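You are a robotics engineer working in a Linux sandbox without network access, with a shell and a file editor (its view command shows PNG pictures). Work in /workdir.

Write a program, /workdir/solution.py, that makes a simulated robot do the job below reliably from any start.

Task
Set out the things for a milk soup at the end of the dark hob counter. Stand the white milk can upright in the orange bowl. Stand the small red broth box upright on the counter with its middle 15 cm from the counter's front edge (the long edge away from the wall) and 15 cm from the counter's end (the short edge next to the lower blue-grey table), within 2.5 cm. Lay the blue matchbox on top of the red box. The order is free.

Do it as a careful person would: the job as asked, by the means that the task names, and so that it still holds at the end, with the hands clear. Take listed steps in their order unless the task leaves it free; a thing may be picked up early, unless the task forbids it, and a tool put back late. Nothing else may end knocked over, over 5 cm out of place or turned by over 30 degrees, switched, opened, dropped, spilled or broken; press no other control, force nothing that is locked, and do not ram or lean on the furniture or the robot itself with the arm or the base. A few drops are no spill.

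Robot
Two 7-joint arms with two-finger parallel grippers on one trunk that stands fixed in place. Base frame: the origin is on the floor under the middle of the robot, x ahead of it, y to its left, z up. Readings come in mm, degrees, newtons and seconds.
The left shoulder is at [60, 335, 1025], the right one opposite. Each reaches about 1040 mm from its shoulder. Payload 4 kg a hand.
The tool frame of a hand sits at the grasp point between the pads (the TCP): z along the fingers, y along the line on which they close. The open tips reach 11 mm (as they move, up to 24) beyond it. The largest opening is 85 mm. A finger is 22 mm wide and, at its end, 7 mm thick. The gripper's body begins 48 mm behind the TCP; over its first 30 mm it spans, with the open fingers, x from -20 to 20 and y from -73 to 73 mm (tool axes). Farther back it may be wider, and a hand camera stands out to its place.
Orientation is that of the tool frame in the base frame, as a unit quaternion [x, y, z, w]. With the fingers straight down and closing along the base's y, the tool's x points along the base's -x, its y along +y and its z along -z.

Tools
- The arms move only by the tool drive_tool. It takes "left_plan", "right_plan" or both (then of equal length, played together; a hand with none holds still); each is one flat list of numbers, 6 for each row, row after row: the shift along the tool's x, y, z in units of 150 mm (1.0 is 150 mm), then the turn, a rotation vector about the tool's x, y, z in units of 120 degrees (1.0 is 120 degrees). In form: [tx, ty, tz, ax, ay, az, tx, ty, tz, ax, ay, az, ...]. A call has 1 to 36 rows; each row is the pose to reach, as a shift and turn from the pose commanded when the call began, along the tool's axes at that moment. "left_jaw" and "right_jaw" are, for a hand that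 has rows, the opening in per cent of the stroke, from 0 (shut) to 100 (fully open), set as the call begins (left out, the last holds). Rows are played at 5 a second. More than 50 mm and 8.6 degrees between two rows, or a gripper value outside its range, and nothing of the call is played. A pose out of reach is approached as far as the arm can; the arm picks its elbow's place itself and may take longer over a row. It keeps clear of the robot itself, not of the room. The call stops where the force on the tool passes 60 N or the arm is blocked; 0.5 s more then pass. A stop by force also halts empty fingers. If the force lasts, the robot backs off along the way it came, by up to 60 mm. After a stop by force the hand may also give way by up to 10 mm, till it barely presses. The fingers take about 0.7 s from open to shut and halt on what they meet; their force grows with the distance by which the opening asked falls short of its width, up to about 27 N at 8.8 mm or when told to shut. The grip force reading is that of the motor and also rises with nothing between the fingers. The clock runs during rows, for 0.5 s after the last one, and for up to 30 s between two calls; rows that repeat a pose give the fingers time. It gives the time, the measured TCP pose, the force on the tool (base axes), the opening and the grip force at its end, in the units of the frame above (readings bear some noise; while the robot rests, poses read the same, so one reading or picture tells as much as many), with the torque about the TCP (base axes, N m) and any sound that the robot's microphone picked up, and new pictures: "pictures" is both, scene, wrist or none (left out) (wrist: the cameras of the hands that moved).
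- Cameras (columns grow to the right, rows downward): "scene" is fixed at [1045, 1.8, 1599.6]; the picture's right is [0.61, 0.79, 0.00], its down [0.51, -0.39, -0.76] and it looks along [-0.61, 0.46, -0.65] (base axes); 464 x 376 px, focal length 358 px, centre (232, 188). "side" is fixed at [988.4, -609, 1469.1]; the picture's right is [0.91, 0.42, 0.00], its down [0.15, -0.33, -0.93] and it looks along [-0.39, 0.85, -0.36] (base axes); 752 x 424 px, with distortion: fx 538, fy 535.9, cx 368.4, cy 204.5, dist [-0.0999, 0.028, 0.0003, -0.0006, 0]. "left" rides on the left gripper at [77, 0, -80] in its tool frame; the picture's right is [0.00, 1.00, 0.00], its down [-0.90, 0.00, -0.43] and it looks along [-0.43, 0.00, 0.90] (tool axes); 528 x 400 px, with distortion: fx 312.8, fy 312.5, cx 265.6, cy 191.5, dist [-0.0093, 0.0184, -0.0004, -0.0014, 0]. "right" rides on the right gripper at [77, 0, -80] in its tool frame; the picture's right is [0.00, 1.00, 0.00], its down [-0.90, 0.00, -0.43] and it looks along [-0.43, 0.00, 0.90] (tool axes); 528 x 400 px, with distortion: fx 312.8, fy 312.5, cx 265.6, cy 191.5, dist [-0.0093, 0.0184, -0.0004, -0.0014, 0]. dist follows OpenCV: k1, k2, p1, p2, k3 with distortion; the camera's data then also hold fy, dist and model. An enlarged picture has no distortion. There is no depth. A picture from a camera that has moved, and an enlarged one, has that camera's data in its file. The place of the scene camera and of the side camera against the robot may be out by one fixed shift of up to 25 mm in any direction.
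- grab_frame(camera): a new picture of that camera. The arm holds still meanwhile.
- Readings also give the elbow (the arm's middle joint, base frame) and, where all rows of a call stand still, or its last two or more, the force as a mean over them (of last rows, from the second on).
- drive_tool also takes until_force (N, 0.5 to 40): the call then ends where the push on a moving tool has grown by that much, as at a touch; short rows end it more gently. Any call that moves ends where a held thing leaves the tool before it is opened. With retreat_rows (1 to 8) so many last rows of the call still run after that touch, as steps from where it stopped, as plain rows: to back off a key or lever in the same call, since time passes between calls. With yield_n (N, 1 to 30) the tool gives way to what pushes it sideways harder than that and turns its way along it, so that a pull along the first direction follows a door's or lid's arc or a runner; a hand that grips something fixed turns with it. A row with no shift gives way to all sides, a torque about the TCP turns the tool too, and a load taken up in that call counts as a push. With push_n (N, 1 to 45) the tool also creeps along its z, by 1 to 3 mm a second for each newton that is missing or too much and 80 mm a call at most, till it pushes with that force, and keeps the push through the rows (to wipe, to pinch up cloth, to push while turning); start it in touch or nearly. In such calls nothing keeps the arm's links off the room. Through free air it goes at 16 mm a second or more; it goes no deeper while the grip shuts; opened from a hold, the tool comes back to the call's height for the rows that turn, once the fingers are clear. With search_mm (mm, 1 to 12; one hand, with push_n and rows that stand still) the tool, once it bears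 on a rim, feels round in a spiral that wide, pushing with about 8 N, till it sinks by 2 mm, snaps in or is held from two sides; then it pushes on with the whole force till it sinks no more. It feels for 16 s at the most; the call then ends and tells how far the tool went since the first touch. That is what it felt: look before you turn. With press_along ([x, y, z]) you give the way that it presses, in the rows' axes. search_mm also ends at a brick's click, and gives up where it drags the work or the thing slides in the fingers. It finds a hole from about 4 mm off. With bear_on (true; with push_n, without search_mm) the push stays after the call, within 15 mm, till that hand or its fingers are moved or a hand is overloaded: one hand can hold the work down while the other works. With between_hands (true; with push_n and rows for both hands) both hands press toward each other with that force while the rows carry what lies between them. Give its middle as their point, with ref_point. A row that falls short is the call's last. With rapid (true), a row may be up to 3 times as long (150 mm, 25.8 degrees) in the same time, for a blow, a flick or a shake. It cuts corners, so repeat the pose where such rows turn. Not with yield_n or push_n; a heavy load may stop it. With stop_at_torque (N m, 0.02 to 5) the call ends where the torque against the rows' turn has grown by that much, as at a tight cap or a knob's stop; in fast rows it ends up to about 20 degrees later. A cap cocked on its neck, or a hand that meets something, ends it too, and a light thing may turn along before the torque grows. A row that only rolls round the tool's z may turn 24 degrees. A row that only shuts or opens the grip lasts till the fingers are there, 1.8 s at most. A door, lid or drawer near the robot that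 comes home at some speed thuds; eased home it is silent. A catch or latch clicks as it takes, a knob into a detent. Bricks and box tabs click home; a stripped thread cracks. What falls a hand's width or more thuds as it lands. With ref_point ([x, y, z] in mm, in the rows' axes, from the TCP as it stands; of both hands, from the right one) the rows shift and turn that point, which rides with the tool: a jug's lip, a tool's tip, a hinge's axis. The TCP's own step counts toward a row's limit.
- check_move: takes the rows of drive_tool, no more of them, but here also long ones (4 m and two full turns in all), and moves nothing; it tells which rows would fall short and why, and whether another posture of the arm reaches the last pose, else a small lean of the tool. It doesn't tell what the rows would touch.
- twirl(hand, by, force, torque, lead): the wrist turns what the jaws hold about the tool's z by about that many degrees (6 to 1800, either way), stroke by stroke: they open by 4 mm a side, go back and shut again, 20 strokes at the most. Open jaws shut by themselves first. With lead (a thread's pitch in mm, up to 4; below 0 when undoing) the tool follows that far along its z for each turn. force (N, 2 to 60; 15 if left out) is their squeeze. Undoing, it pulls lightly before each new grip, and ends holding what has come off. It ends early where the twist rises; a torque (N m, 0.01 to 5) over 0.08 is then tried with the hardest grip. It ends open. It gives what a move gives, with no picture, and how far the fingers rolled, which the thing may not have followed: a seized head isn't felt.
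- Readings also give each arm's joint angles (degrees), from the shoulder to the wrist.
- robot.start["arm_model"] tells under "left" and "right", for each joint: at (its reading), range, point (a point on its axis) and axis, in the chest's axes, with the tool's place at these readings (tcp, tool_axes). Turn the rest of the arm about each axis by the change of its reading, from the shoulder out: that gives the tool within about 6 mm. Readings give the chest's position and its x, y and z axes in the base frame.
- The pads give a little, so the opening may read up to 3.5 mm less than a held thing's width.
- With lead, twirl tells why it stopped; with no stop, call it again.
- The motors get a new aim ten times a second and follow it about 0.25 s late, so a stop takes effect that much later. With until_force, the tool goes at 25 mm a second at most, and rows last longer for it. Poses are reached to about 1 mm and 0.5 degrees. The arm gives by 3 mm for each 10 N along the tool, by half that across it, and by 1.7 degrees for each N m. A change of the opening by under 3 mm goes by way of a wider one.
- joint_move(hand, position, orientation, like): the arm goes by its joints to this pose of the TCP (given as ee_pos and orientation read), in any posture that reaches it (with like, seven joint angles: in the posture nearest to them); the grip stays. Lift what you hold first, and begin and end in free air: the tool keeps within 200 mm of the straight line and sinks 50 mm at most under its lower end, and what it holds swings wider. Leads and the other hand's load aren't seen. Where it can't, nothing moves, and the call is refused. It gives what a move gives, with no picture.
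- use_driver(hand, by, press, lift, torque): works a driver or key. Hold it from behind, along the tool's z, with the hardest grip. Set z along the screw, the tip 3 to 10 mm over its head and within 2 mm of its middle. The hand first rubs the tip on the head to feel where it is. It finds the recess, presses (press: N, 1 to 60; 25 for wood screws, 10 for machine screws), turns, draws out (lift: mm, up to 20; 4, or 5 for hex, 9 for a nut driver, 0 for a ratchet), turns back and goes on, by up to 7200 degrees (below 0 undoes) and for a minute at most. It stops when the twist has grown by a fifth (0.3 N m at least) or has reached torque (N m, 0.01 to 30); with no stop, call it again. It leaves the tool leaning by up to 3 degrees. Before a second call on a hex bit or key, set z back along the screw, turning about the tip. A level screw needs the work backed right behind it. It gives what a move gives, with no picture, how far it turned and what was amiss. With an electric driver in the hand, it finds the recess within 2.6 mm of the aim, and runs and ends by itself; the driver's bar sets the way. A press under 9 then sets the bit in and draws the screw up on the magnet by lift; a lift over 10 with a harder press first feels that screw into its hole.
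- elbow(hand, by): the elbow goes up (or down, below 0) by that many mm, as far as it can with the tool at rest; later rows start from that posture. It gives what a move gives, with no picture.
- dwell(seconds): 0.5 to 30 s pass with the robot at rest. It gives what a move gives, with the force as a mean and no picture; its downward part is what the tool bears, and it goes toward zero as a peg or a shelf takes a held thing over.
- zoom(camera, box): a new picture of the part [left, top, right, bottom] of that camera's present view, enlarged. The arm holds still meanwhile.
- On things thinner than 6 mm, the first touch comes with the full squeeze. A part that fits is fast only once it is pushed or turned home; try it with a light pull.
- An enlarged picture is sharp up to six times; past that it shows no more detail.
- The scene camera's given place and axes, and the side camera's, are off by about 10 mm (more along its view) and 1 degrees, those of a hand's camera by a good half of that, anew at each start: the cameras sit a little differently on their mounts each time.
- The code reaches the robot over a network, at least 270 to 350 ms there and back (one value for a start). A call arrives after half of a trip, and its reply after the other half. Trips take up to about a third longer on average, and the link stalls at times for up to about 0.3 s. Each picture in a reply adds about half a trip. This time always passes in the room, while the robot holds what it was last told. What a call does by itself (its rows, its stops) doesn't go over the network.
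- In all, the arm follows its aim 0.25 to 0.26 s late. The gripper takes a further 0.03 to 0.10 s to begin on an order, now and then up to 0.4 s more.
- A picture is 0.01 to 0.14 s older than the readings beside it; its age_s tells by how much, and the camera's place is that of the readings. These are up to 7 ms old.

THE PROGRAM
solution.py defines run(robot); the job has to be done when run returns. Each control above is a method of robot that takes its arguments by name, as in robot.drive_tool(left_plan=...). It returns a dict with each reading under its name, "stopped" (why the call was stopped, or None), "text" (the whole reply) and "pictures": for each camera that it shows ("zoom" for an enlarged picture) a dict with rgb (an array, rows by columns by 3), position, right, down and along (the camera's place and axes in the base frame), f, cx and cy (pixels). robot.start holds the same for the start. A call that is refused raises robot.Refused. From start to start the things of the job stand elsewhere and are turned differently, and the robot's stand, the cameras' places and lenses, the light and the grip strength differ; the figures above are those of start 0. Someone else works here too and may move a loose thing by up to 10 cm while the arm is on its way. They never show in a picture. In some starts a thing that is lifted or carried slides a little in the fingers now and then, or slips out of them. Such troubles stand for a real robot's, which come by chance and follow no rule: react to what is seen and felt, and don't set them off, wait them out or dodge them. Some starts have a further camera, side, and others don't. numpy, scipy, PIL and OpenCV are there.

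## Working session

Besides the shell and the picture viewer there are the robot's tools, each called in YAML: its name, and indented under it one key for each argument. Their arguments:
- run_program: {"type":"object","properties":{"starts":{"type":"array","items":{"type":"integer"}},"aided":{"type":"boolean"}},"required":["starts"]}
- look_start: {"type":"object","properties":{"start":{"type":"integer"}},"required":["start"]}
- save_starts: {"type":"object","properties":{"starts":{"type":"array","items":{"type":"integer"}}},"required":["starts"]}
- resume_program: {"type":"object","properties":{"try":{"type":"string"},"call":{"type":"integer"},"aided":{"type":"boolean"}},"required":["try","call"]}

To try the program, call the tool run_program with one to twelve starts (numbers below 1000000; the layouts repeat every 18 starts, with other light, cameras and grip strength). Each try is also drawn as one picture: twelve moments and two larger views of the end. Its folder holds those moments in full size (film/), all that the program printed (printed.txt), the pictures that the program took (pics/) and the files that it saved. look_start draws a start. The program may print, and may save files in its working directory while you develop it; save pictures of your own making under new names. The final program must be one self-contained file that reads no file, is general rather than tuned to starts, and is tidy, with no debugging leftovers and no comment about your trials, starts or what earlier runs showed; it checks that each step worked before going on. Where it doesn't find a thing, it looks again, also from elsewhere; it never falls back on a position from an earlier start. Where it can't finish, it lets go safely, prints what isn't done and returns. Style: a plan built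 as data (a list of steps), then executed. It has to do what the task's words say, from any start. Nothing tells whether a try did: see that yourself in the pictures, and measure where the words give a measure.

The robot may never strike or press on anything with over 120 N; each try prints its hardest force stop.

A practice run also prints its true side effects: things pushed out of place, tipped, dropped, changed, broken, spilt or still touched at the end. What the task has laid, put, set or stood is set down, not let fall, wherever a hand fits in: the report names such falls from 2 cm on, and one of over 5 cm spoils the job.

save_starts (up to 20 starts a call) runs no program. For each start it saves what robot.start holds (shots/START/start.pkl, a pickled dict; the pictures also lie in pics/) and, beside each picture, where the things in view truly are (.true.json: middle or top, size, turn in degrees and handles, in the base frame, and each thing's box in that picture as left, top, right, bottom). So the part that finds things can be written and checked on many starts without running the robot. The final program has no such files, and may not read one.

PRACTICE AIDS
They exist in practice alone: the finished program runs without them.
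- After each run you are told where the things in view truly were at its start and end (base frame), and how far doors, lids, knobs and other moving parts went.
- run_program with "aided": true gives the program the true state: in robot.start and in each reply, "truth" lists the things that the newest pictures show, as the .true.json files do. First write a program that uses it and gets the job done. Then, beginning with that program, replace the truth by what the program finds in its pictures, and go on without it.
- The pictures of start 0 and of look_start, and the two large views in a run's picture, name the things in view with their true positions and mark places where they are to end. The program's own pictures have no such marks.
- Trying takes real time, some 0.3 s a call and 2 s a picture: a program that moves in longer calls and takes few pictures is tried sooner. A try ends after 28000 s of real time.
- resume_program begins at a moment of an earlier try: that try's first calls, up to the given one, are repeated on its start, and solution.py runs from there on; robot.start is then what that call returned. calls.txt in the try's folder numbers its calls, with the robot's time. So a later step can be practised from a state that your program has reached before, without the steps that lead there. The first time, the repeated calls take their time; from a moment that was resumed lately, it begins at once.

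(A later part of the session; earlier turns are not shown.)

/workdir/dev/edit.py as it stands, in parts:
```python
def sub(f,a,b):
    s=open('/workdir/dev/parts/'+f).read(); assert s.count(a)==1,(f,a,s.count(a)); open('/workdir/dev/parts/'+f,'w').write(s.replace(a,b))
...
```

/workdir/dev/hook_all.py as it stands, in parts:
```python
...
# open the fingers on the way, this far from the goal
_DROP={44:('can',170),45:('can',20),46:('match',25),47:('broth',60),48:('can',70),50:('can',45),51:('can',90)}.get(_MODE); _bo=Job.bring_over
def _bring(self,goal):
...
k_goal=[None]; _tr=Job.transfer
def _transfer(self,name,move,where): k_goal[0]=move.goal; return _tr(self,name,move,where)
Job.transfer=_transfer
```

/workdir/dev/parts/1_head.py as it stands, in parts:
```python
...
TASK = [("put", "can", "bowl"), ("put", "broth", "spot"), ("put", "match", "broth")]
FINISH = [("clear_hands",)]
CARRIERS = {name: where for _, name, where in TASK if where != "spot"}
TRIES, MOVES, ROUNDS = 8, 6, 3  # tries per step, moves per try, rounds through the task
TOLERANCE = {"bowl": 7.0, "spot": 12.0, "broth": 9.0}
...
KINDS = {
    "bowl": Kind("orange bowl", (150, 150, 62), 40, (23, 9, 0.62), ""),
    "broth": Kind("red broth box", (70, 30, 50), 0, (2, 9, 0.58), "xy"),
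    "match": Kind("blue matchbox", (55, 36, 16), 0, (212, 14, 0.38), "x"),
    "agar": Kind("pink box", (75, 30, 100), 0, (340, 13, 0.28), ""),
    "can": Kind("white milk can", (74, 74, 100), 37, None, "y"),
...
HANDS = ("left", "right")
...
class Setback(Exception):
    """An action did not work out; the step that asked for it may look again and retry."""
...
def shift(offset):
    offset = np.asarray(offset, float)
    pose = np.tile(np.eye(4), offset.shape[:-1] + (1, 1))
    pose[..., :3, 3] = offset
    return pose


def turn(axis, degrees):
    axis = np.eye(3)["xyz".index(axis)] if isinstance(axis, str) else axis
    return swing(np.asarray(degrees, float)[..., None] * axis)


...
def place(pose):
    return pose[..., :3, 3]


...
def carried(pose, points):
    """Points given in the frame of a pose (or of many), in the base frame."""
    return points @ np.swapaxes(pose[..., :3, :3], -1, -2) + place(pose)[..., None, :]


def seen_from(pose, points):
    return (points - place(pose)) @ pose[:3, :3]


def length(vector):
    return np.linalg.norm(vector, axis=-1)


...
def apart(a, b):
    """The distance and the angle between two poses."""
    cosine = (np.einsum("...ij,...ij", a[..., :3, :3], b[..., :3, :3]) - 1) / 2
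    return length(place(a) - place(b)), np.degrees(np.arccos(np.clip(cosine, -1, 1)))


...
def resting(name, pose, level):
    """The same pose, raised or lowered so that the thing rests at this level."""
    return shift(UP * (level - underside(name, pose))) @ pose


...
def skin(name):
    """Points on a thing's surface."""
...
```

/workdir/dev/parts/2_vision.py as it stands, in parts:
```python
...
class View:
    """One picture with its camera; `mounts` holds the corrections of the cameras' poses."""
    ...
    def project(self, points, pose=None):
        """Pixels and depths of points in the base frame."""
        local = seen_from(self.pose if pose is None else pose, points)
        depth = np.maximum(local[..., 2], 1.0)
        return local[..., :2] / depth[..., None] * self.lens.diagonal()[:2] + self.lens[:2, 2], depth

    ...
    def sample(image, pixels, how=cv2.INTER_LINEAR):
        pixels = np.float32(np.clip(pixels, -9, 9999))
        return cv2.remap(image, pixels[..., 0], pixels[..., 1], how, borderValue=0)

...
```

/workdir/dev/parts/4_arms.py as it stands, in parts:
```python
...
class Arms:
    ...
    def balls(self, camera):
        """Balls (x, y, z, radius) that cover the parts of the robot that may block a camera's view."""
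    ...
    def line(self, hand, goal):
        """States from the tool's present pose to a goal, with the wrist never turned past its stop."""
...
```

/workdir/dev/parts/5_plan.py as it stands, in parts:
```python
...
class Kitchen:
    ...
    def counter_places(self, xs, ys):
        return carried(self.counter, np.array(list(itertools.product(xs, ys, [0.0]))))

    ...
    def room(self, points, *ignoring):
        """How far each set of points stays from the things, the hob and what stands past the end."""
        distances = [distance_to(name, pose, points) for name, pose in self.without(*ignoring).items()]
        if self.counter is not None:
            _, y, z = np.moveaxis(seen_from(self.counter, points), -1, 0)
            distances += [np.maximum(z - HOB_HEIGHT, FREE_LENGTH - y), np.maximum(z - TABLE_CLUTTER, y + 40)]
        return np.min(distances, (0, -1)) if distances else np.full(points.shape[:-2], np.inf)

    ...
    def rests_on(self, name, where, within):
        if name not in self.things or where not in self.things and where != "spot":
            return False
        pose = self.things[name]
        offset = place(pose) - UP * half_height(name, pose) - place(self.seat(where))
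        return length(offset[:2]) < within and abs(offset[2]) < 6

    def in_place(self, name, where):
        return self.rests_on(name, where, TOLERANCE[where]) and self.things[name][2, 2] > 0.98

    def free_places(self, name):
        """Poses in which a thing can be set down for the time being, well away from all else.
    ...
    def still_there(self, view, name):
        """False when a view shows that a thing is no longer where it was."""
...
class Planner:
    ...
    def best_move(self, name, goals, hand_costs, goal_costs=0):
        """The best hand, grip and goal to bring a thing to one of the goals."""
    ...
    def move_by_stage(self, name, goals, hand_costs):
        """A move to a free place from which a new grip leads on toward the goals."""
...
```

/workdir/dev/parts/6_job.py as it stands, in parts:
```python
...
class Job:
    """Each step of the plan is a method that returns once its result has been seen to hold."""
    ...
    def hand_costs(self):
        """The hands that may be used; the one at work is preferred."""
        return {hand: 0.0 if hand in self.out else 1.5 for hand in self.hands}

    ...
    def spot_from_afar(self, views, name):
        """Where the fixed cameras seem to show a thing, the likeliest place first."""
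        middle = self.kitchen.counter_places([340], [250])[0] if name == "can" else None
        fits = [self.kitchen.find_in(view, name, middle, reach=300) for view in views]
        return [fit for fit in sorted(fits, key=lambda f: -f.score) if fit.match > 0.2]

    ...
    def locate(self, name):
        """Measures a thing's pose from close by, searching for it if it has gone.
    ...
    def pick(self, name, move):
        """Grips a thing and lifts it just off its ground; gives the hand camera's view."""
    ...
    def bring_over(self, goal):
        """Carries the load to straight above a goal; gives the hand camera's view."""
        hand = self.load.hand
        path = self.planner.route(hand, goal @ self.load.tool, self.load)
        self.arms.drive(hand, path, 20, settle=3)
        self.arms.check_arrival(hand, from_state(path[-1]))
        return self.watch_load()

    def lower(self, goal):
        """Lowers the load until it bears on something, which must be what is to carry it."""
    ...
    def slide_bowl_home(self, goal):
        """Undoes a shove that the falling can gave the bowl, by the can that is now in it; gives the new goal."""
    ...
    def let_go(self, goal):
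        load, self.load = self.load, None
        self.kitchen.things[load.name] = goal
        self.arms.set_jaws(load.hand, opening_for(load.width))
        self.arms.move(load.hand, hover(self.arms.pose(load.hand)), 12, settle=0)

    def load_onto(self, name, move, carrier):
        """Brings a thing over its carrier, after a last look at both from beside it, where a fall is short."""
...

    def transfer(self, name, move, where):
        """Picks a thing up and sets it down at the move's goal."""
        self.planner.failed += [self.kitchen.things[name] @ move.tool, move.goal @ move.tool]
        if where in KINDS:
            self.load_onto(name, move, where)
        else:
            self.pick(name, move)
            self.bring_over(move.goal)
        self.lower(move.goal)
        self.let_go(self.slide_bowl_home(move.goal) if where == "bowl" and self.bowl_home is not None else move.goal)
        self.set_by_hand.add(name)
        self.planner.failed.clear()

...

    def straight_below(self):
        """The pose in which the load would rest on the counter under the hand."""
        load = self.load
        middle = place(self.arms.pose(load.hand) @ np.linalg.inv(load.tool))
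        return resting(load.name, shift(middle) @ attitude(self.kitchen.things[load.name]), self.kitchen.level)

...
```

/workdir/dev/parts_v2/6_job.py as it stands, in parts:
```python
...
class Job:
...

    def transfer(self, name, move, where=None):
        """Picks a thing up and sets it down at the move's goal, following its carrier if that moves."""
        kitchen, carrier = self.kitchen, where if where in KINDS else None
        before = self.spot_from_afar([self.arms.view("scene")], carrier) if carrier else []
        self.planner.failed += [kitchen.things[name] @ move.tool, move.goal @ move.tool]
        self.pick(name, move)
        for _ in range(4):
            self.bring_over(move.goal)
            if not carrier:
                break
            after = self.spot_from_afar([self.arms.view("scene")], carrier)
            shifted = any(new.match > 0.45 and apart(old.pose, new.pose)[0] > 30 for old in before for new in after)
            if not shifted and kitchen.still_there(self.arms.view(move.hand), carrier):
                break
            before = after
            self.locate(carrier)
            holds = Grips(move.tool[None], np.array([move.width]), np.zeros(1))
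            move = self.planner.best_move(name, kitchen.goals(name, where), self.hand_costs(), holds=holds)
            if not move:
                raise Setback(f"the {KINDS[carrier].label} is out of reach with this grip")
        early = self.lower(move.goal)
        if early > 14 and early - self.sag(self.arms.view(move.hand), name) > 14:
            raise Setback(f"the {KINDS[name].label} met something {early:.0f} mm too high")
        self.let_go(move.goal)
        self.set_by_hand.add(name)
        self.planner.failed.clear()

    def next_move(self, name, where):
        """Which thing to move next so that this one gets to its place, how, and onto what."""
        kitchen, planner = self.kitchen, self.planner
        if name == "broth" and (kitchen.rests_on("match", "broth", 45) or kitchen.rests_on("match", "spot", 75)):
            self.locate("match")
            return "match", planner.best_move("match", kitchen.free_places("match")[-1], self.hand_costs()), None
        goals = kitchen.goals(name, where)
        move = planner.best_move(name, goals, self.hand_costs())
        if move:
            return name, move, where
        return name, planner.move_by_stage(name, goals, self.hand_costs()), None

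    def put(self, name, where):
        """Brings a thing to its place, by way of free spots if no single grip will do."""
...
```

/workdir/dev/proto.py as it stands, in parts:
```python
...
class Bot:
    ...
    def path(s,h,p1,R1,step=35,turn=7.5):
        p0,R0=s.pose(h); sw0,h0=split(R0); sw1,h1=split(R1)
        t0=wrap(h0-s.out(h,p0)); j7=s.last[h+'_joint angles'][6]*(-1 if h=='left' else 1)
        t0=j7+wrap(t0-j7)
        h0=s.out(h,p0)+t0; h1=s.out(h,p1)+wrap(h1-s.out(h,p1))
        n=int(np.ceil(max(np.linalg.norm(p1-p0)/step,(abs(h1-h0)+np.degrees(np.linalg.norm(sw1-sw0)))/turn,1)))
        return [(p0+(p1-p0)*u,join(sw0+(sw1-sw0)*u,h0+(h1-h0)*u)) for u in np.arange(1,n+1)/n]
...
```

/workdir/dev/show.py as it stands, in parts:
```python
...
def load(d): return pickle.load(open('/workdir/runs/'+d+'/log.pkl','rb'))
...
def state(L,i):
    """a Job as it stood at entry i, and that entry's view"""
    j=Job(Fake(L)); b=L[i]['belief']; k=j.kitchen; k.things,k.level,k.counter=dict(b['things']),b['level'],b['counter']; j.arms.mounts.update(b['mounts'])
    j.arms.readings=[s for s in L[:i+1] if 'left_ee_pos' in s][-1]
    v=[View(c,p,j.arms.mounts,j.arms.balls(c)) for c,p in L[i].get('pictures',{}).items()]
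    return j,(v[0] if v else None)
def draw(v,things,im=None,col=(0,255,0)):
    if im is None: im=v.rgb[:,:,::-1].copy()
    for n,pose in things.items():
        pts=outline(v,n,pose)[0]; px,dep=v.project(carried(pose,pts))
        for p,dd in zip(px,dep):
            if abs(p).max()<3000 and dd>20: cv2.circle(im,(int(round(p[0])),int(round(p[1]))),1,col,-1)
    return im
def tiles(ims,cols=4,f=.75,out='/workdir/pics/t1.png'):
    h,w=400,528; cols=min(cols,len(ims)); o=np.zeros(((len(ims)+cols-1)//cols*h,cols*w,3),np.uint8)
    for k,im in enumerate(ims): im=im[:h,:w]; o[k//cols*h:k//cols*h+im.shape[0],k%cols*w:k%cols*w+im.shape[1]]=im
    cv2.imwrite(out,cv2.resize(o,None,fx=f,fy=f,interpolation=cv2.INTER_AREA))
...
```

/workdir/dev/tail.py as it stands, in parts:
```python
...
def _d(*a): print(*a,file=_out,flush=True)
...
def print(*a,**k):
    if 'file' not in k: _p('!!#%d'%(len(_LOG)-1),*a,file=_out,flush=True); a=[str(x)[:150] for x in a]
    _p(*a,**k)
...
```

```bash
cd /workdir && sed -n '/dropped match/,$p' runs/029_start46004/out.txt | cut -c1-160 | head -24; cat > /tmp/dbg4.py <<'E'
import sys; sys.path.insert(0,'/workdir/dev')
from show import *
np.set_printoptions(precision=1,suppress=True,linewidth=200)
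L=load('029_start46004')
idx=[i for i,r in enumerate(L) if r.get('pictures') and 'locate' in r['stack']][-3:]
print(idx)
j,_=state(L,len(L)-1); k=j.kitchen
for n,P in k.things.items(): print(n,seen_from(k.counter,place(P)),P[:3,:3].round(2).tolist())
for t in L[idx[-1]]['truth']: print(t)
P=k.things['match']; print('room',k.room(carried(P,skin('match')),'match'))
tiles([draw(state(L,i)[1],k.things) for i in idx],f=1)
E
python /tmp/dbg4.py
```

```text
---- dropped match 25
!!#152 Setback in put match broth: dropped on purpose
#153 t449 recover  cpu0.0
#155 t454 locate ('broth', 'left', 'err [ 0.8  0.2 -0.1] up1.0/0') cpu1.0
#157 t458 locate ('match', 'left', 'err [ 19.8  18.2 -84. ] up-1.0/0') cpu1.2
#157 t458 best_move match None cpu0.0
#157 t458 best_move match None cpu0.0
#157 t458 best_move match None cpu0.1
#157 t458 best_move match None cpu0.7
!!#157 Setback in put match broth: there is no safe way to take the blue matchbox
#158 t471 recover  cpu0.0
#160 t477 locate ('broth', 'left', 'err [ 0.8  0.  -0.1] up1.0/0') cpu0.9
#162 t481 locate ('match', 'left', 'err [ 19.5  18.2 -84. ] up-1.0/0') cpu1.1
#162 t481 best_move match None cpu0.0
#162 t481 best_move match None cpu0.0
#162 t481 best_move match None cpu0.1
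#162 t481 best_move match None cpu0.6
!!#162 Setback in put match broth: there is no safe way to take the blue matchbox
#163 t494 recover  cpu0.0
#165 t499 locate ('broth', 'left', 'err [ 0.8  0.  -0.1] up1.0/0') cpu1.0
#167 t503 locate ('match', 'left', 'err [ 19.5  18.2 -84. ] up-1.0/0') cpu0.9
#167 t503 best_move match None cpu0.0
#167 t503 best_move match None cpu0.0
#167 t503 best_move match None cpu0.1
[190, 192, 194]
bowl [292.3 145.4  31. ] [[1.0, 0.0, 0.0], [0.0, 1.0, 0.0], [0.0, 0.0, 1.0]]
broth [150.5 149.5  25. ] [[-0.7, -0.71, 0.0], [0.71, -0.7, 0.0], [0.0, 0.0, 1.0]]
match [189.  181.4   8.1] [[0.72, -0.7, 0.0], [-0.7, -0.72, -0.0], [0.0, -0.0, -1.0]]
agar [528.9 348.4  50. ] [[1.0, 0.01, 0.0], [-0.01, 1.0, 0.0], [0.0, 0.0, 1.0]]
can [293.5 144.9  54. ] [[0.71, 0.71, 0.0], [-0.71, 0.71, 0.0], [0.0, 0.0, 1.0]]
room 16.227206475075587
```

View /workdir/pics/t1.png

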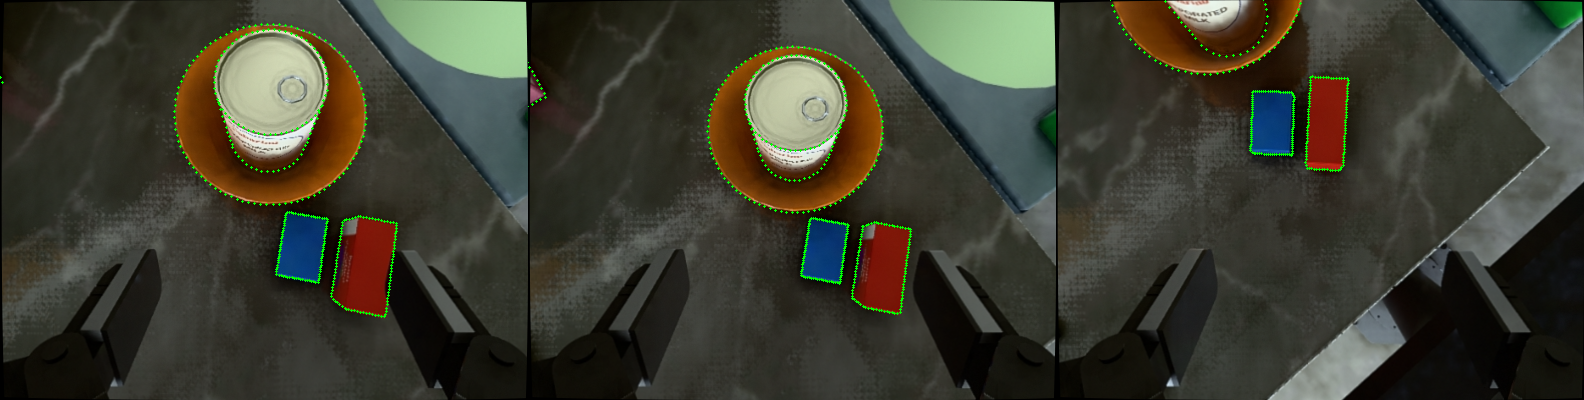

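```bash
cd /workdir/dev && sed -n '/best_move broth/,$p' ../runs/028_start445870/out.txt | cut -c1-140 | head -30; python - <<'E'
from edit import *
s=open('parts/6_job.py').read()
a=s.index('    def transfer(self'); b=s.index('    def straight_below(self')
new='''    def transfer(self, name, move, where=None):
        """Picks a thing up and sets it down at the move's goal."""
        if not move:
            raise Setback(f"there is no safe way to take the {KINDS[name].label}")
        self.planner.failed += [self.kitchen.things[name] @ move.tool, move.goal @ move.tool]
        if where in KINDS:
            self.load_onto(name, move, where)
        else:
            self.pick(name, move)
            self.bring_over(move.goal)
        self.lower(move.goal)
        self.let_go(self.slide_bowl_home(move.goal) if where == "bowl" and self.bowl_home is not None else move.goal)
        self.set_by_hand.add(name)
        self.planner.failed.clear()

    def move_aside(self, name):
        """A move that brings a thing to a free place, just as it lies."""
        self.locate(name)
        return self.planner.best_move(name, self.kitchen.free_places(name)[-1], self.hand_costs())

    def clear_away_matchbox(self):
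        """Takes the matchbox to a free place, after the broth box if that leaves the fingers no room."""
        move, things = self.move_aside("match"), self.kitchen.things
        if not move and apart(things["match"], things["broth"])[0] < 120:
            self.transfer("broth", self.move_aside("broth"))
            move = self.move_aside("match")
        self.transfer("match", move)

    def advance(self, name, where):
        """Makes the next move that helps a thing to its place."""
        kitchen, planner = self.kitchen, self.planner
        if name == "broth" and (kitchen.rests_on("match", "broth", 45) or kitchen.rests_on("match", "spot", 75)):
            return self.clear_away_matchbox()
        goals = kitchen.goals(name, where)
        if not len(goals):
            raise Setback(f"something else is in the place of the {KINDS[name].label}")
        move = planner.best_move(name, goals, self.hand_costs())
        if move:
            return self.transfer(name, move, where)
        move = planner.move_by_stage(name, goals, self.hand_costs())
        if name == "match" and not move:
            return self.clear_away_matchbox()
        return self.transfer(name, move)

    def put(self, name, where):
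        """Brings a thing to its place, by way of free spots if no single grip will do."""
        for _ in range(MOVES):
            if where in PLACES:  # its carrier has to be in place first
                self.put(where, PLACES[where])
            elif where in KINDS:
                self.locate(where)
            self.locate(name)
            if name in self.set_by_hand and self.kitchen.in_place(name, where):
                return
            self.advance(name, where)
        raise Setback(f"the {KINDS[name].label} does not stay in its place")

'''
open('parts/6_job.py','w').write(s[:a]+new+s[b:])
sub('1_head.py','''CARRIERS = {name: where for _, name, where in TASK if where != "spot"}
''','''PLACES = {name: where for _, name, where in TASK}
CARRIERS = {name: where for name, where in PLACES.items() if where != "spot"}
''')
s=open('hook_all.py').read()
s=s.replace("46:('match',25),","46:('match',25),52:('match',40),")
s=s.replace("def _transfer(self,name,move,where): k_goal[0]=move.goal;","def _transfer(self,name,move,where=None): k_goal[0]=move and move.goal;")
s+='''
# 53: once the broth box is on its spot, lay the matchbox close beside it, toward the bowl
if _MODE==53:
    _adv=Job.advance; _once=[]
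    def _advance(self,name,where):
        k=self.kitchen
        if name=='broth' and not _once:
            _once.append(1); self.locate('match'); self.locate('broth')
            g=self.planner.best_move('broth',k.goals('broth','spot'),self.hand_costs()).goal
            c=[resting('match',g@shift((0,s*42,0))@turn('z',h),k.level) for s in (1,-1) for h in (0,180)]
            c.sort(key=lambda P:length(place(P-k.things['bowl'])))
            m=self.planner.best_move('match',np.array(c[:2]),self.hand_costs()); self.transfer('match',m); self.locate('broth'); self.locate('match')
            k.things['match']=shift((0,0,500))@k.things['match']
            self.transfer('broth',self.planner.best_move('broth',np.array([g]),self.hand_costs()),'spot'); k.things['match']=m.goal; _d('---- hemmed in'); return
        return _adv(self,name,where)
    Job.advance=_advance
'''
open('hook_all.py','w').write(s)
E
cd /workdir; dev/build.sh dev dev/hook_all.py; python - <<'E'
for m in (46,52,53): print(m,[(m*1000+i,(m*1000+i)%18) for i in range(0,18)])
E
```

```text
#85 t266 best_move broth left w30 tilt 20>20 off [-1.5  0.   4.2] strain 0.0 0.0 crowd 0.0 0.0 cpu0.4
#95 t294 watch_load ('broth', 'slid 0', 'err [-0.7  0.2 -2. ] up1.0/0') cpu0.1
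#97 t300 watch_load ('broth', 'slid 0', 'err [-1.1  0.4 -2.4] up1.0/0') cpu0.1
#100 t305 watch_load ('broth', 'slid 0', 'err [-0.3  0.4 -2.3] up1.0/0') cpu0.1
#100 t305 lower -2.0 cpu0.1
#104 t314 locate ('broth', 'left', 'err [-1.  -0.5 -0.3] up1.0/0') cpu0.9
#106 t317 locate ('broth', 'left', 'err [-0.8 -0.5 -0.3] up1.0/0') cpu0.8
#109 t329 locate ('match', 'right', 'err [-1.  -0.6 -0.3] up1.0/0') cpu1.3
#109 t329 best_move match left w36 tilt 10>10 off [-4.4  0.  25.1] strain 0.0 0.0 crowd 0.0 2.1 cpu0.4
#119 t355 watch_load ('match', 'slid 0', 'err [-0.7  0.3 -1.6] up1.0/0') cpu0.1
#119 t355 stopover 87 from goal, 122 from start cpu0.0
#121 t359 watch_load ('match', 'slid 0', 'err [-0.1  0.3 -1.6] up1.0/0') cpu0.1
!!#122 Setback in put match broth: the red broth box has moved
#125 t366 watch_load ('match', 'slid 0', 'err [-0.5  0.7 -1.7] up1.0/0') cpu0.2
#125 t366 lower -1.4 cpu0.2
#129 t380 recover  cpu0.2
#131 t385 locate ('broth', 'left', 'err [-0.8 -0.5 -0.3] up1.0/0') cpu0.8
#133 t389 locate ('match', 'left', 'err [-1.2 -0.6 -0.3] up1.0/0') cpu1.1
#133 t389 best_move match left w36 tilt 10>10 off [-4.4  0.  25.1] strain 0.0 0.0 crowd 0.3 2.1 cpu0.2
#142 t407 watch_load ('match', 'slid 0', 'err [-0.7  0.2 -2.1] up1.0/0') cpu0.1
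#142 t407 stopover 83 from goal, 4 from start cpu0.0
#144 t410 watch_load ('match', 'slid 0', 'err [-0.6  0.3 -2.4] up1.0/0') cpu0.2
#147 t416 watch_load ('match', 'slid 0', 'err [-1.1  0.9 -1.9] up1.0/0') cpu0.2
#150 t422 watch_load ('match', 'slid 0', 'err [-0.4  1.2 -1.6] up1.0/0') cpu0.2
#150 t422 lower -1.3 cpu0.2
#154 t431 locate ('broth', 'left', 'err [-2.   0.8 -0.3] up1.0/0') cpu0.9
#156 t434 locate ('match', 'left', 'err [-0.8 -0.2 -0.3] up1.0/0') cpu0.9
#158 t438 locate ('bowl', 'left', 'err [-1.5  0.3 -0.3] up1.0/0') cpu1.1
#160 t442 locate ('can', 'left', 'err [-1.3 -1.2 -0.3] up1.0/0') cpu2.2
#162 t448 locate ('broth', 'left', 'err [-1.   0.2 -0.3] up1.0/0') cpu1.1
1704 solution.py
46 [(46000, 10), (46001, 11), (46002, 12), (46003, 13), (46004, 14), (46005, 15), (46006, 16), (46007, 17), (46008, 0), (46009, 1), (46010, 2), (46011, 3), (46012, 4), (46013, 5), (46014, 6), (46015, 7), (46016, 8), (46017, 9)]
52 [(52000, 16), (52001, 17), (52002, 0), (52003, 1), (52004, 2), (52005, 3), (52006, 4), (52007, 5), (52008, 6), (52009, 7), (52010, 8), (52011, 9), (52012, 10), (52013, 11), (52014, 12), (52015, 13), (52016, 14), (52017, 15)]
53 [(53000, 8), (53001, 9), (53002, 10), (53003, 11), (53004, 12), (53005, 13), (53006, 14), (53007, 15), (53008, 16), (53009, 17), (53010, 0), (53011, 1), (53012, 2), (53013, 3), (53014, 4), (53015, 5), (53016, 6), (53017, 7)]
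```

run_program:
  starts: [53006,53001,53003,53009,46004,46012,52003,52013]
  aided: true

```text
start 53006: the program ran to its end; ended at 603 s after 219 calls; force stops 0; side effects: none; picture: runs/030_start53006/film.png
truly, at the start (base frame, mm): evaporated milk can middle [865.0, -31.0, 950.0], turned -102.0 degrees; melamine bowl middle [625.0, -54.0, 931.0], turned -113.0 degrees; broth cube box middle [598.0, 174.0, 925.0], turned 180.0 degrees; hob counter end top top [620.0, 30.0, 900.0], turned 180.0 degrees; safety match box middle [444.0, 146.0, 908.0], turned -143.0 degrees
truly, at the end (base frame, mm): evaporated milk can middle [626.0, -55.0, 954.0], turned -117.0 degrees; melamine bowl middle [626.0, -55.0, 931.0], turned -113.0 degrees; broth cube box middle [482.0, -49.0, 925.0], turned 135.0 degrees; hob counter end top top [620.0, 30.0, 900.0], turned 180.0 degrees; safety match box middle [481.0, -48.0, 958.0], turned 135.0 degrees; far hob right knob middle [570.0, 591.0, 917.0], turned to 0.0 degrees (shut 0.0, open 160.0); far hob left knob middle [570.0, 688.0, 917.0], turned to 0.0 degrees (shut 0.0, open 160.0); utensil caddy middle [430.0, -570.0, 790.0], turned 180.0 degrees; mesh food cover middle [740.0, -630.0, 868.0], turned 180.0 degrees
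truly, parts that move: far hob right knob turns from 0 (shut) to 160 (open) degrees: 0 at the start, 0 to 0 on the way, 0 at the end; far hob left knob turns from 0 (shut) to 160 (open) degrees: 0 at the start, 0 to 0 on the way, 0 at the end
Setback in put match broth: the red broth box has moved
Done: the can stands in the bowl, the broth box on its spot and the matchbox lies on top.

start 53001: the program ran to its end; ended at 485 s after 166 calls; force stops 0; side effects: none; picture: runs/030_start53001/film.png
truly, at the start (base frame, mm): evaporated milk can middle [887.0, 18.0, 950.0], turned -28.0 degrees; melamine bowl middle [725.0, -148.0, 931.0], turned -15.0 degrees; broth cube box middle [572.0, 149.0, 925.0], turned 180.0 degrees; hob counter end top top [670.0, -20.0, 900.0], turned 180.0 degrees; safety match box middle [455.0, 145.0, 908.0], turned 64.0 degrees
truly, at the end (base frame, mm): evaporated milk can middle [725.0, -148.0, 954.0], turned -87.0 degrees; melamine bowl middle [725.0, -148.0, 931.0], turned -15.0 degrees; broth cube box middle [532.0, -97.0, 925.0], turned 135.0 degrees; hob counter end top top [670.0, -20.0, 900.0], turned 180.0 degrees; safety match box middle [533.0, -95.0, 958.0], turned -45.0 degrees; far hob right knob middle [620.0, 541.0, 917.0], turned to 0.0 degrees (shut 0.0, open 160.0); utensil caddy middle [480.0, -620.0, 790.0], turned 180.0 degrees
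truly, parts that move: far hob right knob turns from 0 (shut) to 160 (open) degrees: 0 at the start, 0 to 0 on the way, 0 at the end; far hob left knob turns from 0 (shut) to 160 (open) degrees: 0 at the start, 0 to 0 on the way, 0 at the end
Done: the can stands in the bowl, the broth box on its spot and the matchbox lies on top.

start 53003: the program ran to its end; ended at 496 s after 172 calls; force stops 0; side effects: none; picture: runs/030_start53003/film.png
truly, at the start (base frame, mm): evaporated milk can middle [861.0, -127.0, 950.0], turned -3.0 degrees; melamine bowl middle [652.0, -178.0, 931.0], turned -66.0 degrees; broth cube box middle [548.0, 28.0, 925.0], turned -180.0 degrees; hob counter end top top [620.0, -70.0, 900.0], turned -180.0 degrees; safety match box middle [397.0, 8.0, 908.0], turned 159.0 degrees
truly, at the end (base frame, mm): evaporated milk can middle [652.0, -178.0, 954.0], turned -18.0 degrees; melamine bowl middle [652.0, -178.0, 931.0], turned -66.0 degrees; broth cube box middle [482.0, -149.0, 925.0], turned -150.0 degrees; hob counter end top top [620.0, -70.0, 900.0], turned -180.0 degrees; safety match box middle [484.0, -151.0, 958.0], turned -151.0 degrees; far hob left knob middle [570.0, 588.0, 917.0], turned to 0.0 degrees (shut 0.0, open 160.0); far hob right knob middle [570.0, 492.0, 917.0], turned to 0.0 degrees (shut 0.0, open 160.0); utensil caddy middle [430.0, -670.0, 790.0], turned -180.0 degrees
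truly, parts that move: far hob right knob turns from 0 (shut) to 160 (open) degrees: 0 at the start, 0 to 0 on the way, 0 at the end; far hob left knob turns from 0 (shut) to 160 (open) degrees: 0 at the start, 0 to 0 on the way, 0 at the end
Done: the can stands in the bowl, the broth box on its spot and the matchbox lies on top.

start 53009: the program ran to its end; ended at 493 s after 170 calls; force stops 0; side effects: none; picture: runs/030_start53009/film.png
truly, at the start (base frame, mm): evaporated milk can middle [819.0, -119.0, 950.0], turned -15.0 degrees; melamine bowl middle [608.0, -45.0, 931.0], turned -81.0 degrees; broth cube box middle [560.0, 72.0, 925.0], turned 180.0 degrees; hob counter end top top [620.0, -70.0, 900.0], turned 180.0 degrees; safety match box middle [392.0, 45.0, 908.0], turned -17.0 degrees
truly, at the end (base frame, mm): evaporated milk can middle [608.0, -46.0, 954.0], turned -1.0 degrees; melamine bowl middle [608.0, -45.0, 931.0], turned -81.0 degrees; broth cube box middle [482.0, -148.0, 925.0], turned -105.0 degrees; safety match box middle [481.0, -148.0, 958.0], turned 75.0 degrees; utensil caddy middle [430.0, -670.0, 790.0], turned 180.0 degrees
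truly, parts that move: far hob right knob turns from 0 (shut) to 160 (open) degrees: 0 at the start, 0 to 0 on the way, 0 at the end; far hob left knob turns from 0 (shut) to 160 (open) degrees: 0 at the start, 0 to 0 on the way, 0 at the end
Done: the can stands in the bowl, the broth box on its spot and the matchbox lies on top.

start 46004: the program ran to its end; ended at 612 s after 210 calls; force stops 0; side effects: none; picture: runs/030_start46004/film.png
truly, at the start (base frame, mm): evaporated milk can middle [865.0, -31.0, 950.0], turned -102.0 degrees; melamine bowl middle [625.0, -54.0, 931.0], turned -113.0 degrees; broth cube box middle [598.0, 174.0, 925.0], turned 180.0 degrees; hob counter end top top [620.0, 30.0, 900.0], turned 180.0 degrees; safety match box middle [444.0, 146.0, 908.0], turned -143.0 degrees
truly, at the end (base frame, mm): evaporated milk can middle [625.0, -55.0, 954.0], turned -117.0 degrees; melamine bowl middle [625.0, -54.0, 931.0], turned -114.0 degrees; broth cube box middle [482.0, -50.0, 925.0], turned 135.0 degrees; hob counter end top top [620.0, 30.0, 900.0], turned 180.0 degrees; safety match box middle [484.0, -50.0, 958.0], turned 135.0 degrees; far hob right knob middle [570.0, 591.0, 917.0], turned to 0.0 degrees (shut 0.0, open 160.0); far hob left knob middle [570.0, 688.0, 917.0], turned to 0.0 degrees (shut 0.0, open 160.0); utensil caddy middle [430.0, -570.0, 790.0], turned 180.0 degrees; mesh food cover middle [740.0, -630.0, 868.0], turned 180.0 degrees
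truly, parts that move: far hob right knob turns from 0 (shut) to 160 (open) degrees: 0 at the start, 0 to 0 on the way, 0 at the end; far hob left knob turns from 0 (shut) to 160 (open) degrees: 0 at the start, 0 to 0 on the way, 0 at the end
Setback in put match broth: dropped on purpose
Done: the can stands in the bowl, the broth box on its spot and the matchbox lies on top.

start 46012: the program ran to its end; ended at 603 s after 182 calls; force stops 0; side effects: none; picture: runs/030_start46012/film.png
truly, at the start (base frame, mm): evaporated milk can middle [860.0, 89.0, 950.0], turned 43.0 degrees; melamine bowl middle [673.0, 23.0, 931.0], turned -44.0 degrees; broth cube box middle [541.0, 214.0, 925.0], turned 180.0 degrees; hob counter end top top [620.0, 30.0, 900.0], turned 180.0 degrees; safety match box middle [430.0, 235.0, 908.0], turned 180.0 degrees
truly, at the end (base frame, mm): evaporated milk can middle [674.0, 24.0, 954.0], turned 72.0 degrees; melamine bowl middle [673.0, 23.0, 931.0], turned -45.0 degrees; broth cube box middle [483.0, -50.0, 925.0], turned 135.0 degrees; hob counter end top top [620.0, 30.0, 900.0], turned 180.0 degrees; safety match box middle [442.0, 294.0, 908.0], turned 165.0 degrees; far hob right knob middle [570.0, 591.0, 917.0], turned to 0.0 degrees (shut 0.0, open 160.0); far hob left knob middle [570.0, 688.0, 917.0], turned to 0.0 degrees (shut 0.0, open 160.0); utensil caddy middle [430.0, -570.0, 790.0], turned 180.0 degrees; mesh food cover middle [740.0, -630.0, 868.0], turned 180.0 degrees
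truly, parts that move: far hob right knob turns from 0 (shut) to 160 (open) degrees: 0 at the start, 0 to 0 on the way, 0 at the end; far hob left knob turns from 0 (shut) to 160 (open) degrees: 0 at the start, 0 to 0 on the way, 0 at the end
Setback in put match broth: the blue matchbox has moved
Setback in put match broth: there is no safe way to take the blue matchbox
Setback in put match broth: there is no safe way to take the blue matchbox
Setback in put match broth: there is no safe way to take the blue matchbox
Setback in put match broth: there is no safe way to take the blue matchbox
Setback in put match broth: there is no safe way to take the blue matchbox
Setback in put match broth: there is no safe way to take the blue matchbox
Setback in put match broth: there is no safe way to take the blue matchbox
Not done: put match broth

start 52003: the program ran to its end; ended at 647 s after 231 calls; force stops 0; side effects: none; picture: runs/030_start52003/film.png
truly, at the start (base frame, mm): evaporated milk can middle [723.0, -200.0, 950.0], turned 150.0 degrees; melamine bowl middle [855.0, -43.0, 931.0], turned 102.0 degrees; broth cube box middle [744.0, 89.0, 925.0], turned 180.0 degrees; hob counter end top top [620.0, -20.0, 900.0], turned 180.0 degrees; safety match box middle [626.0, 109.0, 908.0], turned -71.0 degrees; utensil caddy middle [430.0, -620.0, 790.0], turned 180.0 degrees
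truly, at the end (base frame, mm): evaporated milk can middle [854.0, -43.0, 954.0], turned 165.0 degrees; melamine bowl middle [855.0, -43.0, 931.0], turned 102.0 degrees; broth cube box middle [482.0, -100.0, 925.0], turned 135.0 degrees; hob counter end top top [620.0, -20.0, 900.0], turned 180.0 degrees; safety match box middle [480.0, -104.0, 958.0], turned 136.0 degrees; far hob right knob middle [570.0, 541.0, 917.0], turned to 0.0 degrees (shut 0.0, open 160.0); utensil caddy middle [430.0, -620.0, 790.0], turned 180.0 degrees
truly, parts that move: far hob right knob turns from 0 (shut) to 160 (open) degrees: 0 at the start, 0 to 0 on the way, 0 at the end; far hob left knob turns from 0 (shut) to 160 (open) degrees: 0 at the start, 0 to 0 on the way, 0 at the end
Setback in put match broth: the red broth box has moved
Setback in put match broth: dropped on purpose
Done: the can stands in the bowl, the broth box on its spot and the matchbox lies on top.

start 52013: the program ran to its end; ended at 554 s after 191 calls; force stops 0; side effects: none; picture: runs/030_start52013/film.png
truly, at the start (base frame, mm): evaporated milk can middle [861.0, -127.0, 950.0], turned -3.0 degrees; melamine bowl middle [652.0, -178.0, 931.0], turned -66.0 degrees; broth cube box middle [548.0, 28.0, 925.0], turned 180.0 degrees; hob counter end top top [620.0, -70.0, 900.0], turned 180.0 degrees; safety match box middle [397.0, 8.0, 908.0], turned 159.0 degrees
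truly, at the end (base frame, mm): evaporated milk can middle [652.0, -179.0, 954.0], turned -17.0 degrees; melamine bowl middle [652.0, -178.0, 931.0], turned -66.0 degrees; broth cube box middle [482.0, -148.0, 925.0], turned -150.0 degrees; hob counter end top top [620.0, -70.0, 900.0], turned 180.0 degrees; safety match box middle [484.0, -149.0, 958.0], turned -150.0 degrees; far hob left knob middle [570.0, 588.0, 917.0], turned to 0.0 degrees (shut 0.0, open 160.0); far hob right knob middle [570.0, 491.0, 917.0], turned to 0.0 degrees (shut 0.0, open 160.0); utensil caddy middle [430.0, -670.0, 790.0], turned 180.0 degrees
truly, parts that move: far hob right knob turns from 0 (shut) to 160 (open) degrees: 0 at the start, 0 to 0 on the way, 0 at the end; far hob left knob turns from 0 (shut) to 160 (open) degrees: 0 at the start, 0 to 0 on the way, 0 at the end
Setback in put match broth: dropped on purpose
Done: the can stands in the bowl, the broth box on its spot and the matchbox lies on top.
```

```bash
cd /workdir && cat > /tmp/dbg5.py <<'E'
import sys; sys.path.insert(0,'/workdir/dev')
from show import *
np.set_printoptions(precision=1,suppress=True,linewidth=200)
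L=load('028_start445870'); ims=[]
for i in range(110,123):
    if L[i].get('pictures'):
        j,v=state(L,i); print(i,v.camera,L[i]['stack'][-3:])
        if v.camera=='scene':
            f=j.spot_from_afar([v],'broth'); print([(place(x.pose),round(x.match,2),round(x.seen,2)) for x in f]); ims.append(draw(v,{'broth':f[0].pose} if f else {}))
        elif i>118: print(j.kitchen.still_there(v,'broth')); ims.append(draw(v,j.kitchen.things))
tiles(ims,f=1)
E
python /tmp/dbg5.py
```

```text
110 scene ['transfer', 'load_onto', 'view']
[(array([527.5, -40.2, 924.7]), np.float32(0.62), np.float64(0.88))]
113 left ['load_onto', 'pick', 'view']
115 left ['load_onto', 'pick', 'view']
117 left ['load_onto', 'pick', 'view']
119 left ['g', 'watch_load', 'view']
True
121 left ['g', 'watch_load', 'view']
False
122 scene ['transfer', 'load_onto', 'view']
[]
```

View /workdir/pics/t1.png

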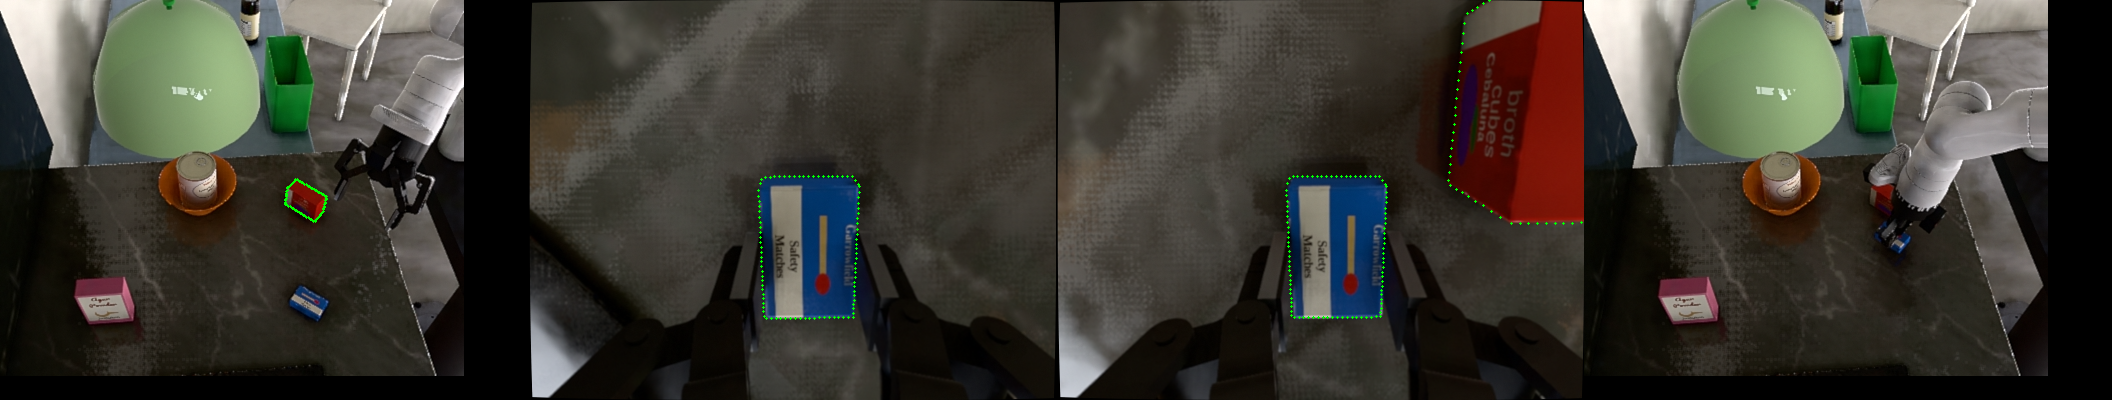

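```bash
cd /workdir && cat > /tmp/dbg6.py <<'E'
import sys; sys.path.insert(0,'/workdir/dev')
from show import *
np.set_printoptions(precision=1,suppress=True,linewidth=200)
L=load('030_start46012')
idx=[i for i,r in enumerate(L) if r.get('pictures') and 'locate' in r['stack']][-2:]
j,_=state(L,len(L)-1); k=j.kitchen
for n,P in k.things.items(): print(n,seen_from(k.counter,place(P)))
ims=[]
for i in idx+[0]:
    for c,p in L[i]['pictures'].items():
        if i==0 and c in HANDS: continue
        v=View(c,p,j.arms.mounts,j.arms.balls(c)); im=draw(v,k.things)
        for y in (460,560,660):
            px,_=v.project(k.counter_places(range(0,670,20),[y]))
            for q in px: 
                if abs(q).max()<2000: cv2.circle(im,(int(q[0]),int(q[1])),1,(0,255,255),-1)
        ims.append(im)
tiles(ims,cols=2,f=1.3)
print([ (t['name'],t.get('centre',t.get('top')),t.get('size')) for t in L[0]['truth']])
E
python /tmp/dbg6.py; grep -n "FREE_LENGTH\|HOB_HEIGHT\|onto_hob" dev/parts/*.py; ls start0/pics
```

```text
bowl [340.8 222.3  31. ]
broth [149.5 150.5  25. ]
match [109.6 494.5   8. ]
agar [468.2 434.6  50. ]
can [342.3 223.3  54. ]
[('evaporated milk can', [860.0, 89.0, 950.0], [74.0, 74.0, 100.0]), ('melamine bowl', [673.0, 23.0, 931.0], [150.0, 143.0, 62.0]), ('broth cube box', [541.0, 214.0, 925.0], [70.0, 30.0, 50.0]), ('hob counter end top', [620.0, 30.0, 900.0], [480.0, 360.0]), ('safety match box', [430.0, 235.0, 908.0], [55.0, 36.0, 16.0])]
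dev/parts/1_head.py:53:FREE_LENGTH = 460.0  # bare counter between the end and the hob
dev/parts/1_head.py:54:HOB_HEIGHT = 50.0
dev/parts/3_corner.py:44:    cells, run = map_cells(), int(FREE_LENGTH / MAP_CELL)
dev/parts/3_corner.py:62:        lowest = np.maximum(inside.max(0) - (COUNTER_DEPTH + 40, FREE_LENGTH + 120),
dev/parts/5_plan.py:45:    def on_counter(self, point, onto_hob=150):
dev/parts/5_plan.py:49:        return -20 < x < COUNTER_DEPTH + 20 and -20 < y < FREE_LENGTH + onto_hob
dev/parts/5_plan.py:64:            distances += [np.maximum(z - HOB_HEIGHT, FREE_LENGTH - y), np.maximum(z - TABLE_CLUTTER, y + 40)]
dev/parts/5_plan.py:138:            seeds, span = [seed for seed in seeds if self.on_counter(seed, onto_hob=0)], 48
000_left.json
000_left.png
000_right.json
000_right.png
000_scene.json
000_scene.png
000_side.json
000_side.png
```

View /workdir/pics/t1.png

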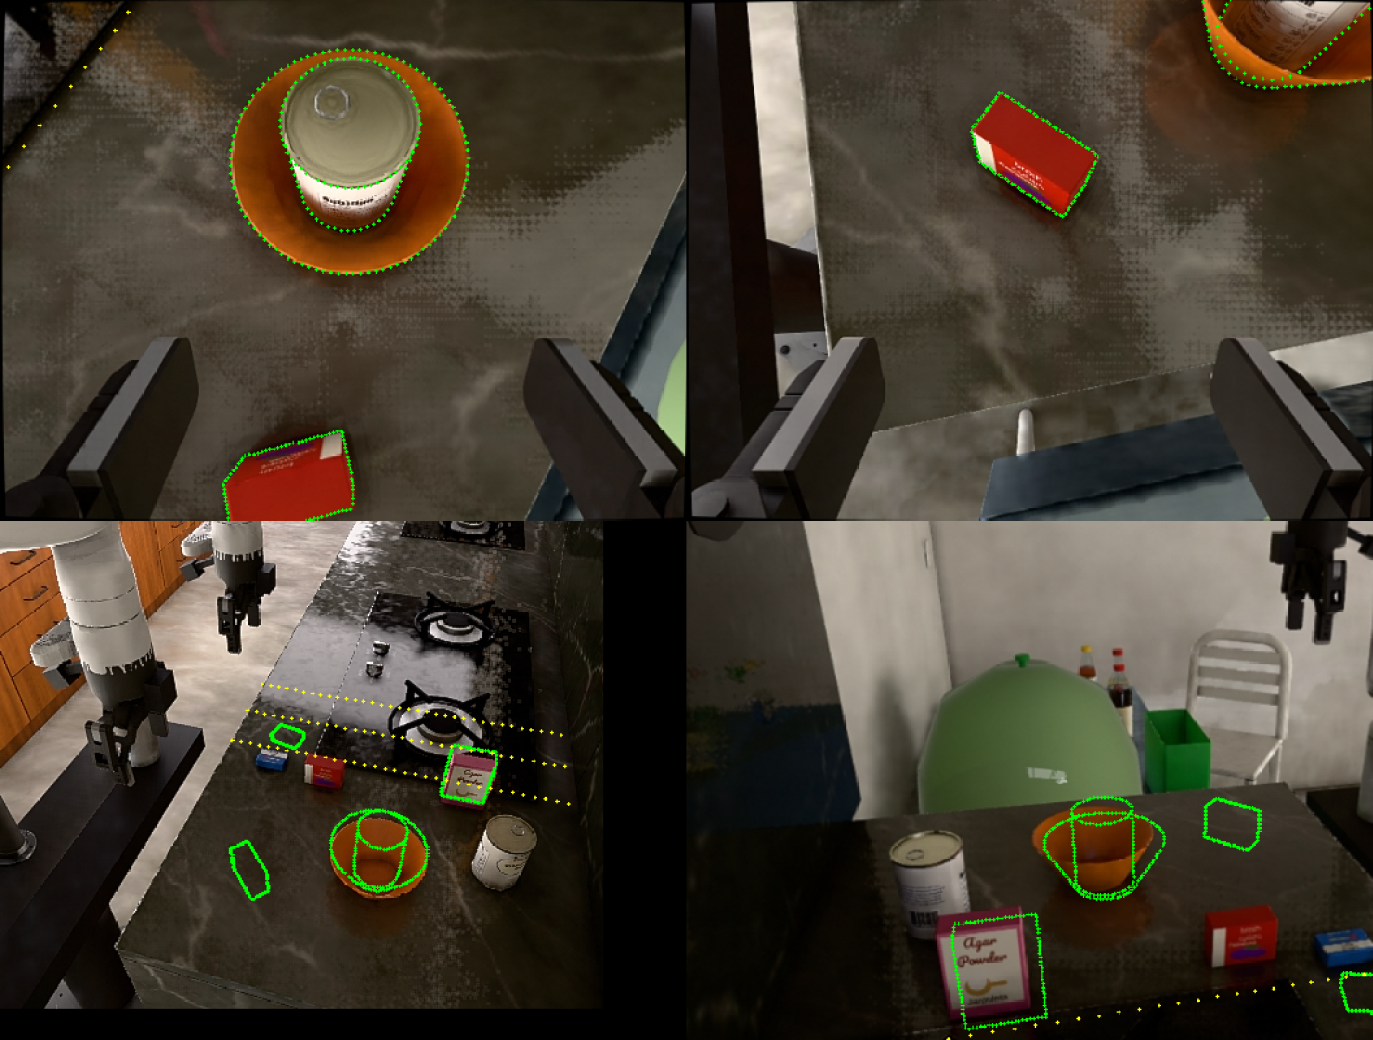

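```bash
cd /workdir && cat > /tmp/dbg7.py <<'E'
import sys; sys.path.insert(0,'/workdir/dev')
from show import *
np.set_printoptions(precision=1,suppress=True,linewidth=200)
best=[]
for d in ('030_start46012','027_start368428','027_start115758','027_start181049'):
    L=load(d); j,_=state(L,len(L)-1); k=j.kitchen
    for r in L:
        for t in r.get('truth') or []:
            if 'knob' in t['name'] and not best: print(t); break
    for i,r in enumerate(L):
        for c,p in r.get('pictures',{}).items():
            if c in HANDS:
                v=View(c,p,j.arms.mounts,np.zeros((0,4)))
                px,dep=v.project(k.counter_places(range(100,670,40),range(470,900,40)))
                n=((px>0)&(px<(528,400))).all(1).sum()
                best.append((n,d,i,v,k.counter))
    break
for d in ('027_start368428','027_start115758','027_start181049'):
    L=load(d); j,_=state(L,len(L)-1); k=j.kitchen
    for i,r in enumerate(L):
        for c,p in r.get('pictures',{}).items():
            if c in HANDS:
                v=View(c,p,j.arms.mounts,np.zeros((0,4)))
                px,dep=v.project(k.counter_places(range(100,670,40),range(470,900,40)))
                n=(((px>0)&(px<(528,400))).all(1)&(dep>50)).sum()
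                best.append((n,d,i,v,k.counter))
best.sort(key=lambda b:-b[0]); ims=[]
for n,d,i,v,C in best[:12:2]:
    X,Y=np.meshgrid(np.arange(0,700,1.25),np.arange(350,1000,1.25)); P=carried(C,np.dstack([X,Y,0*X]))
    im=v.sample(v.rgb,v.project(P)[0])[:,:,::-1].copy(); im=np.uint8(255*(im/255)**.6)
    for x in range(0,700,100): cv2.line(im,(int(x/1.25),0),(int(x/1.25),519),(0,200,200),1)
    for y in range(400,1000,100): cv2.line(im,(0,int((y-350)/1.25)),(560,int((y-350)/1.25)),(0,200,200),1)
    e=seen_from(C,place(v.pose)); cv2.putText(im,'%s #%d eye %s'%(d[9:],i,e.round()),(5,15),0,.5,(0,255,0)); ims.append(im)
cv2.imwrite('/workdir/pics/t1.png',np.vstack([np.hstack(ims[:3]),np.hstack(ims[3:])]))
E
python /tmp/dbg7.py | sort -u | cut -c1-400 | head -5
```

```text
{'name': 'far hob left knob', 'centre': [570.0, 688.0, 917.0], 'handles': [[570.0, 688.0, 926.0]], 'moves': 'turns', 'axis': [0.0, 0.0, -1.0], 'pivot': [570.0, 688.0, 908.0], 'now': 0.0, 'shut_open': [0.0, 160.0]}
{'name': 'far hob right knob', 'centre': [570.0, 591.0, 917.0], 'handles': [[570.0, 591.0, 926.0]], 'moves': 'turns', 'axis': [0.0, 0.0, -1.0], 'pivot': [570.0, 591.0, 908.0], 'now': 0.0, 'shut_open': [0.0, 160.0]}
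```

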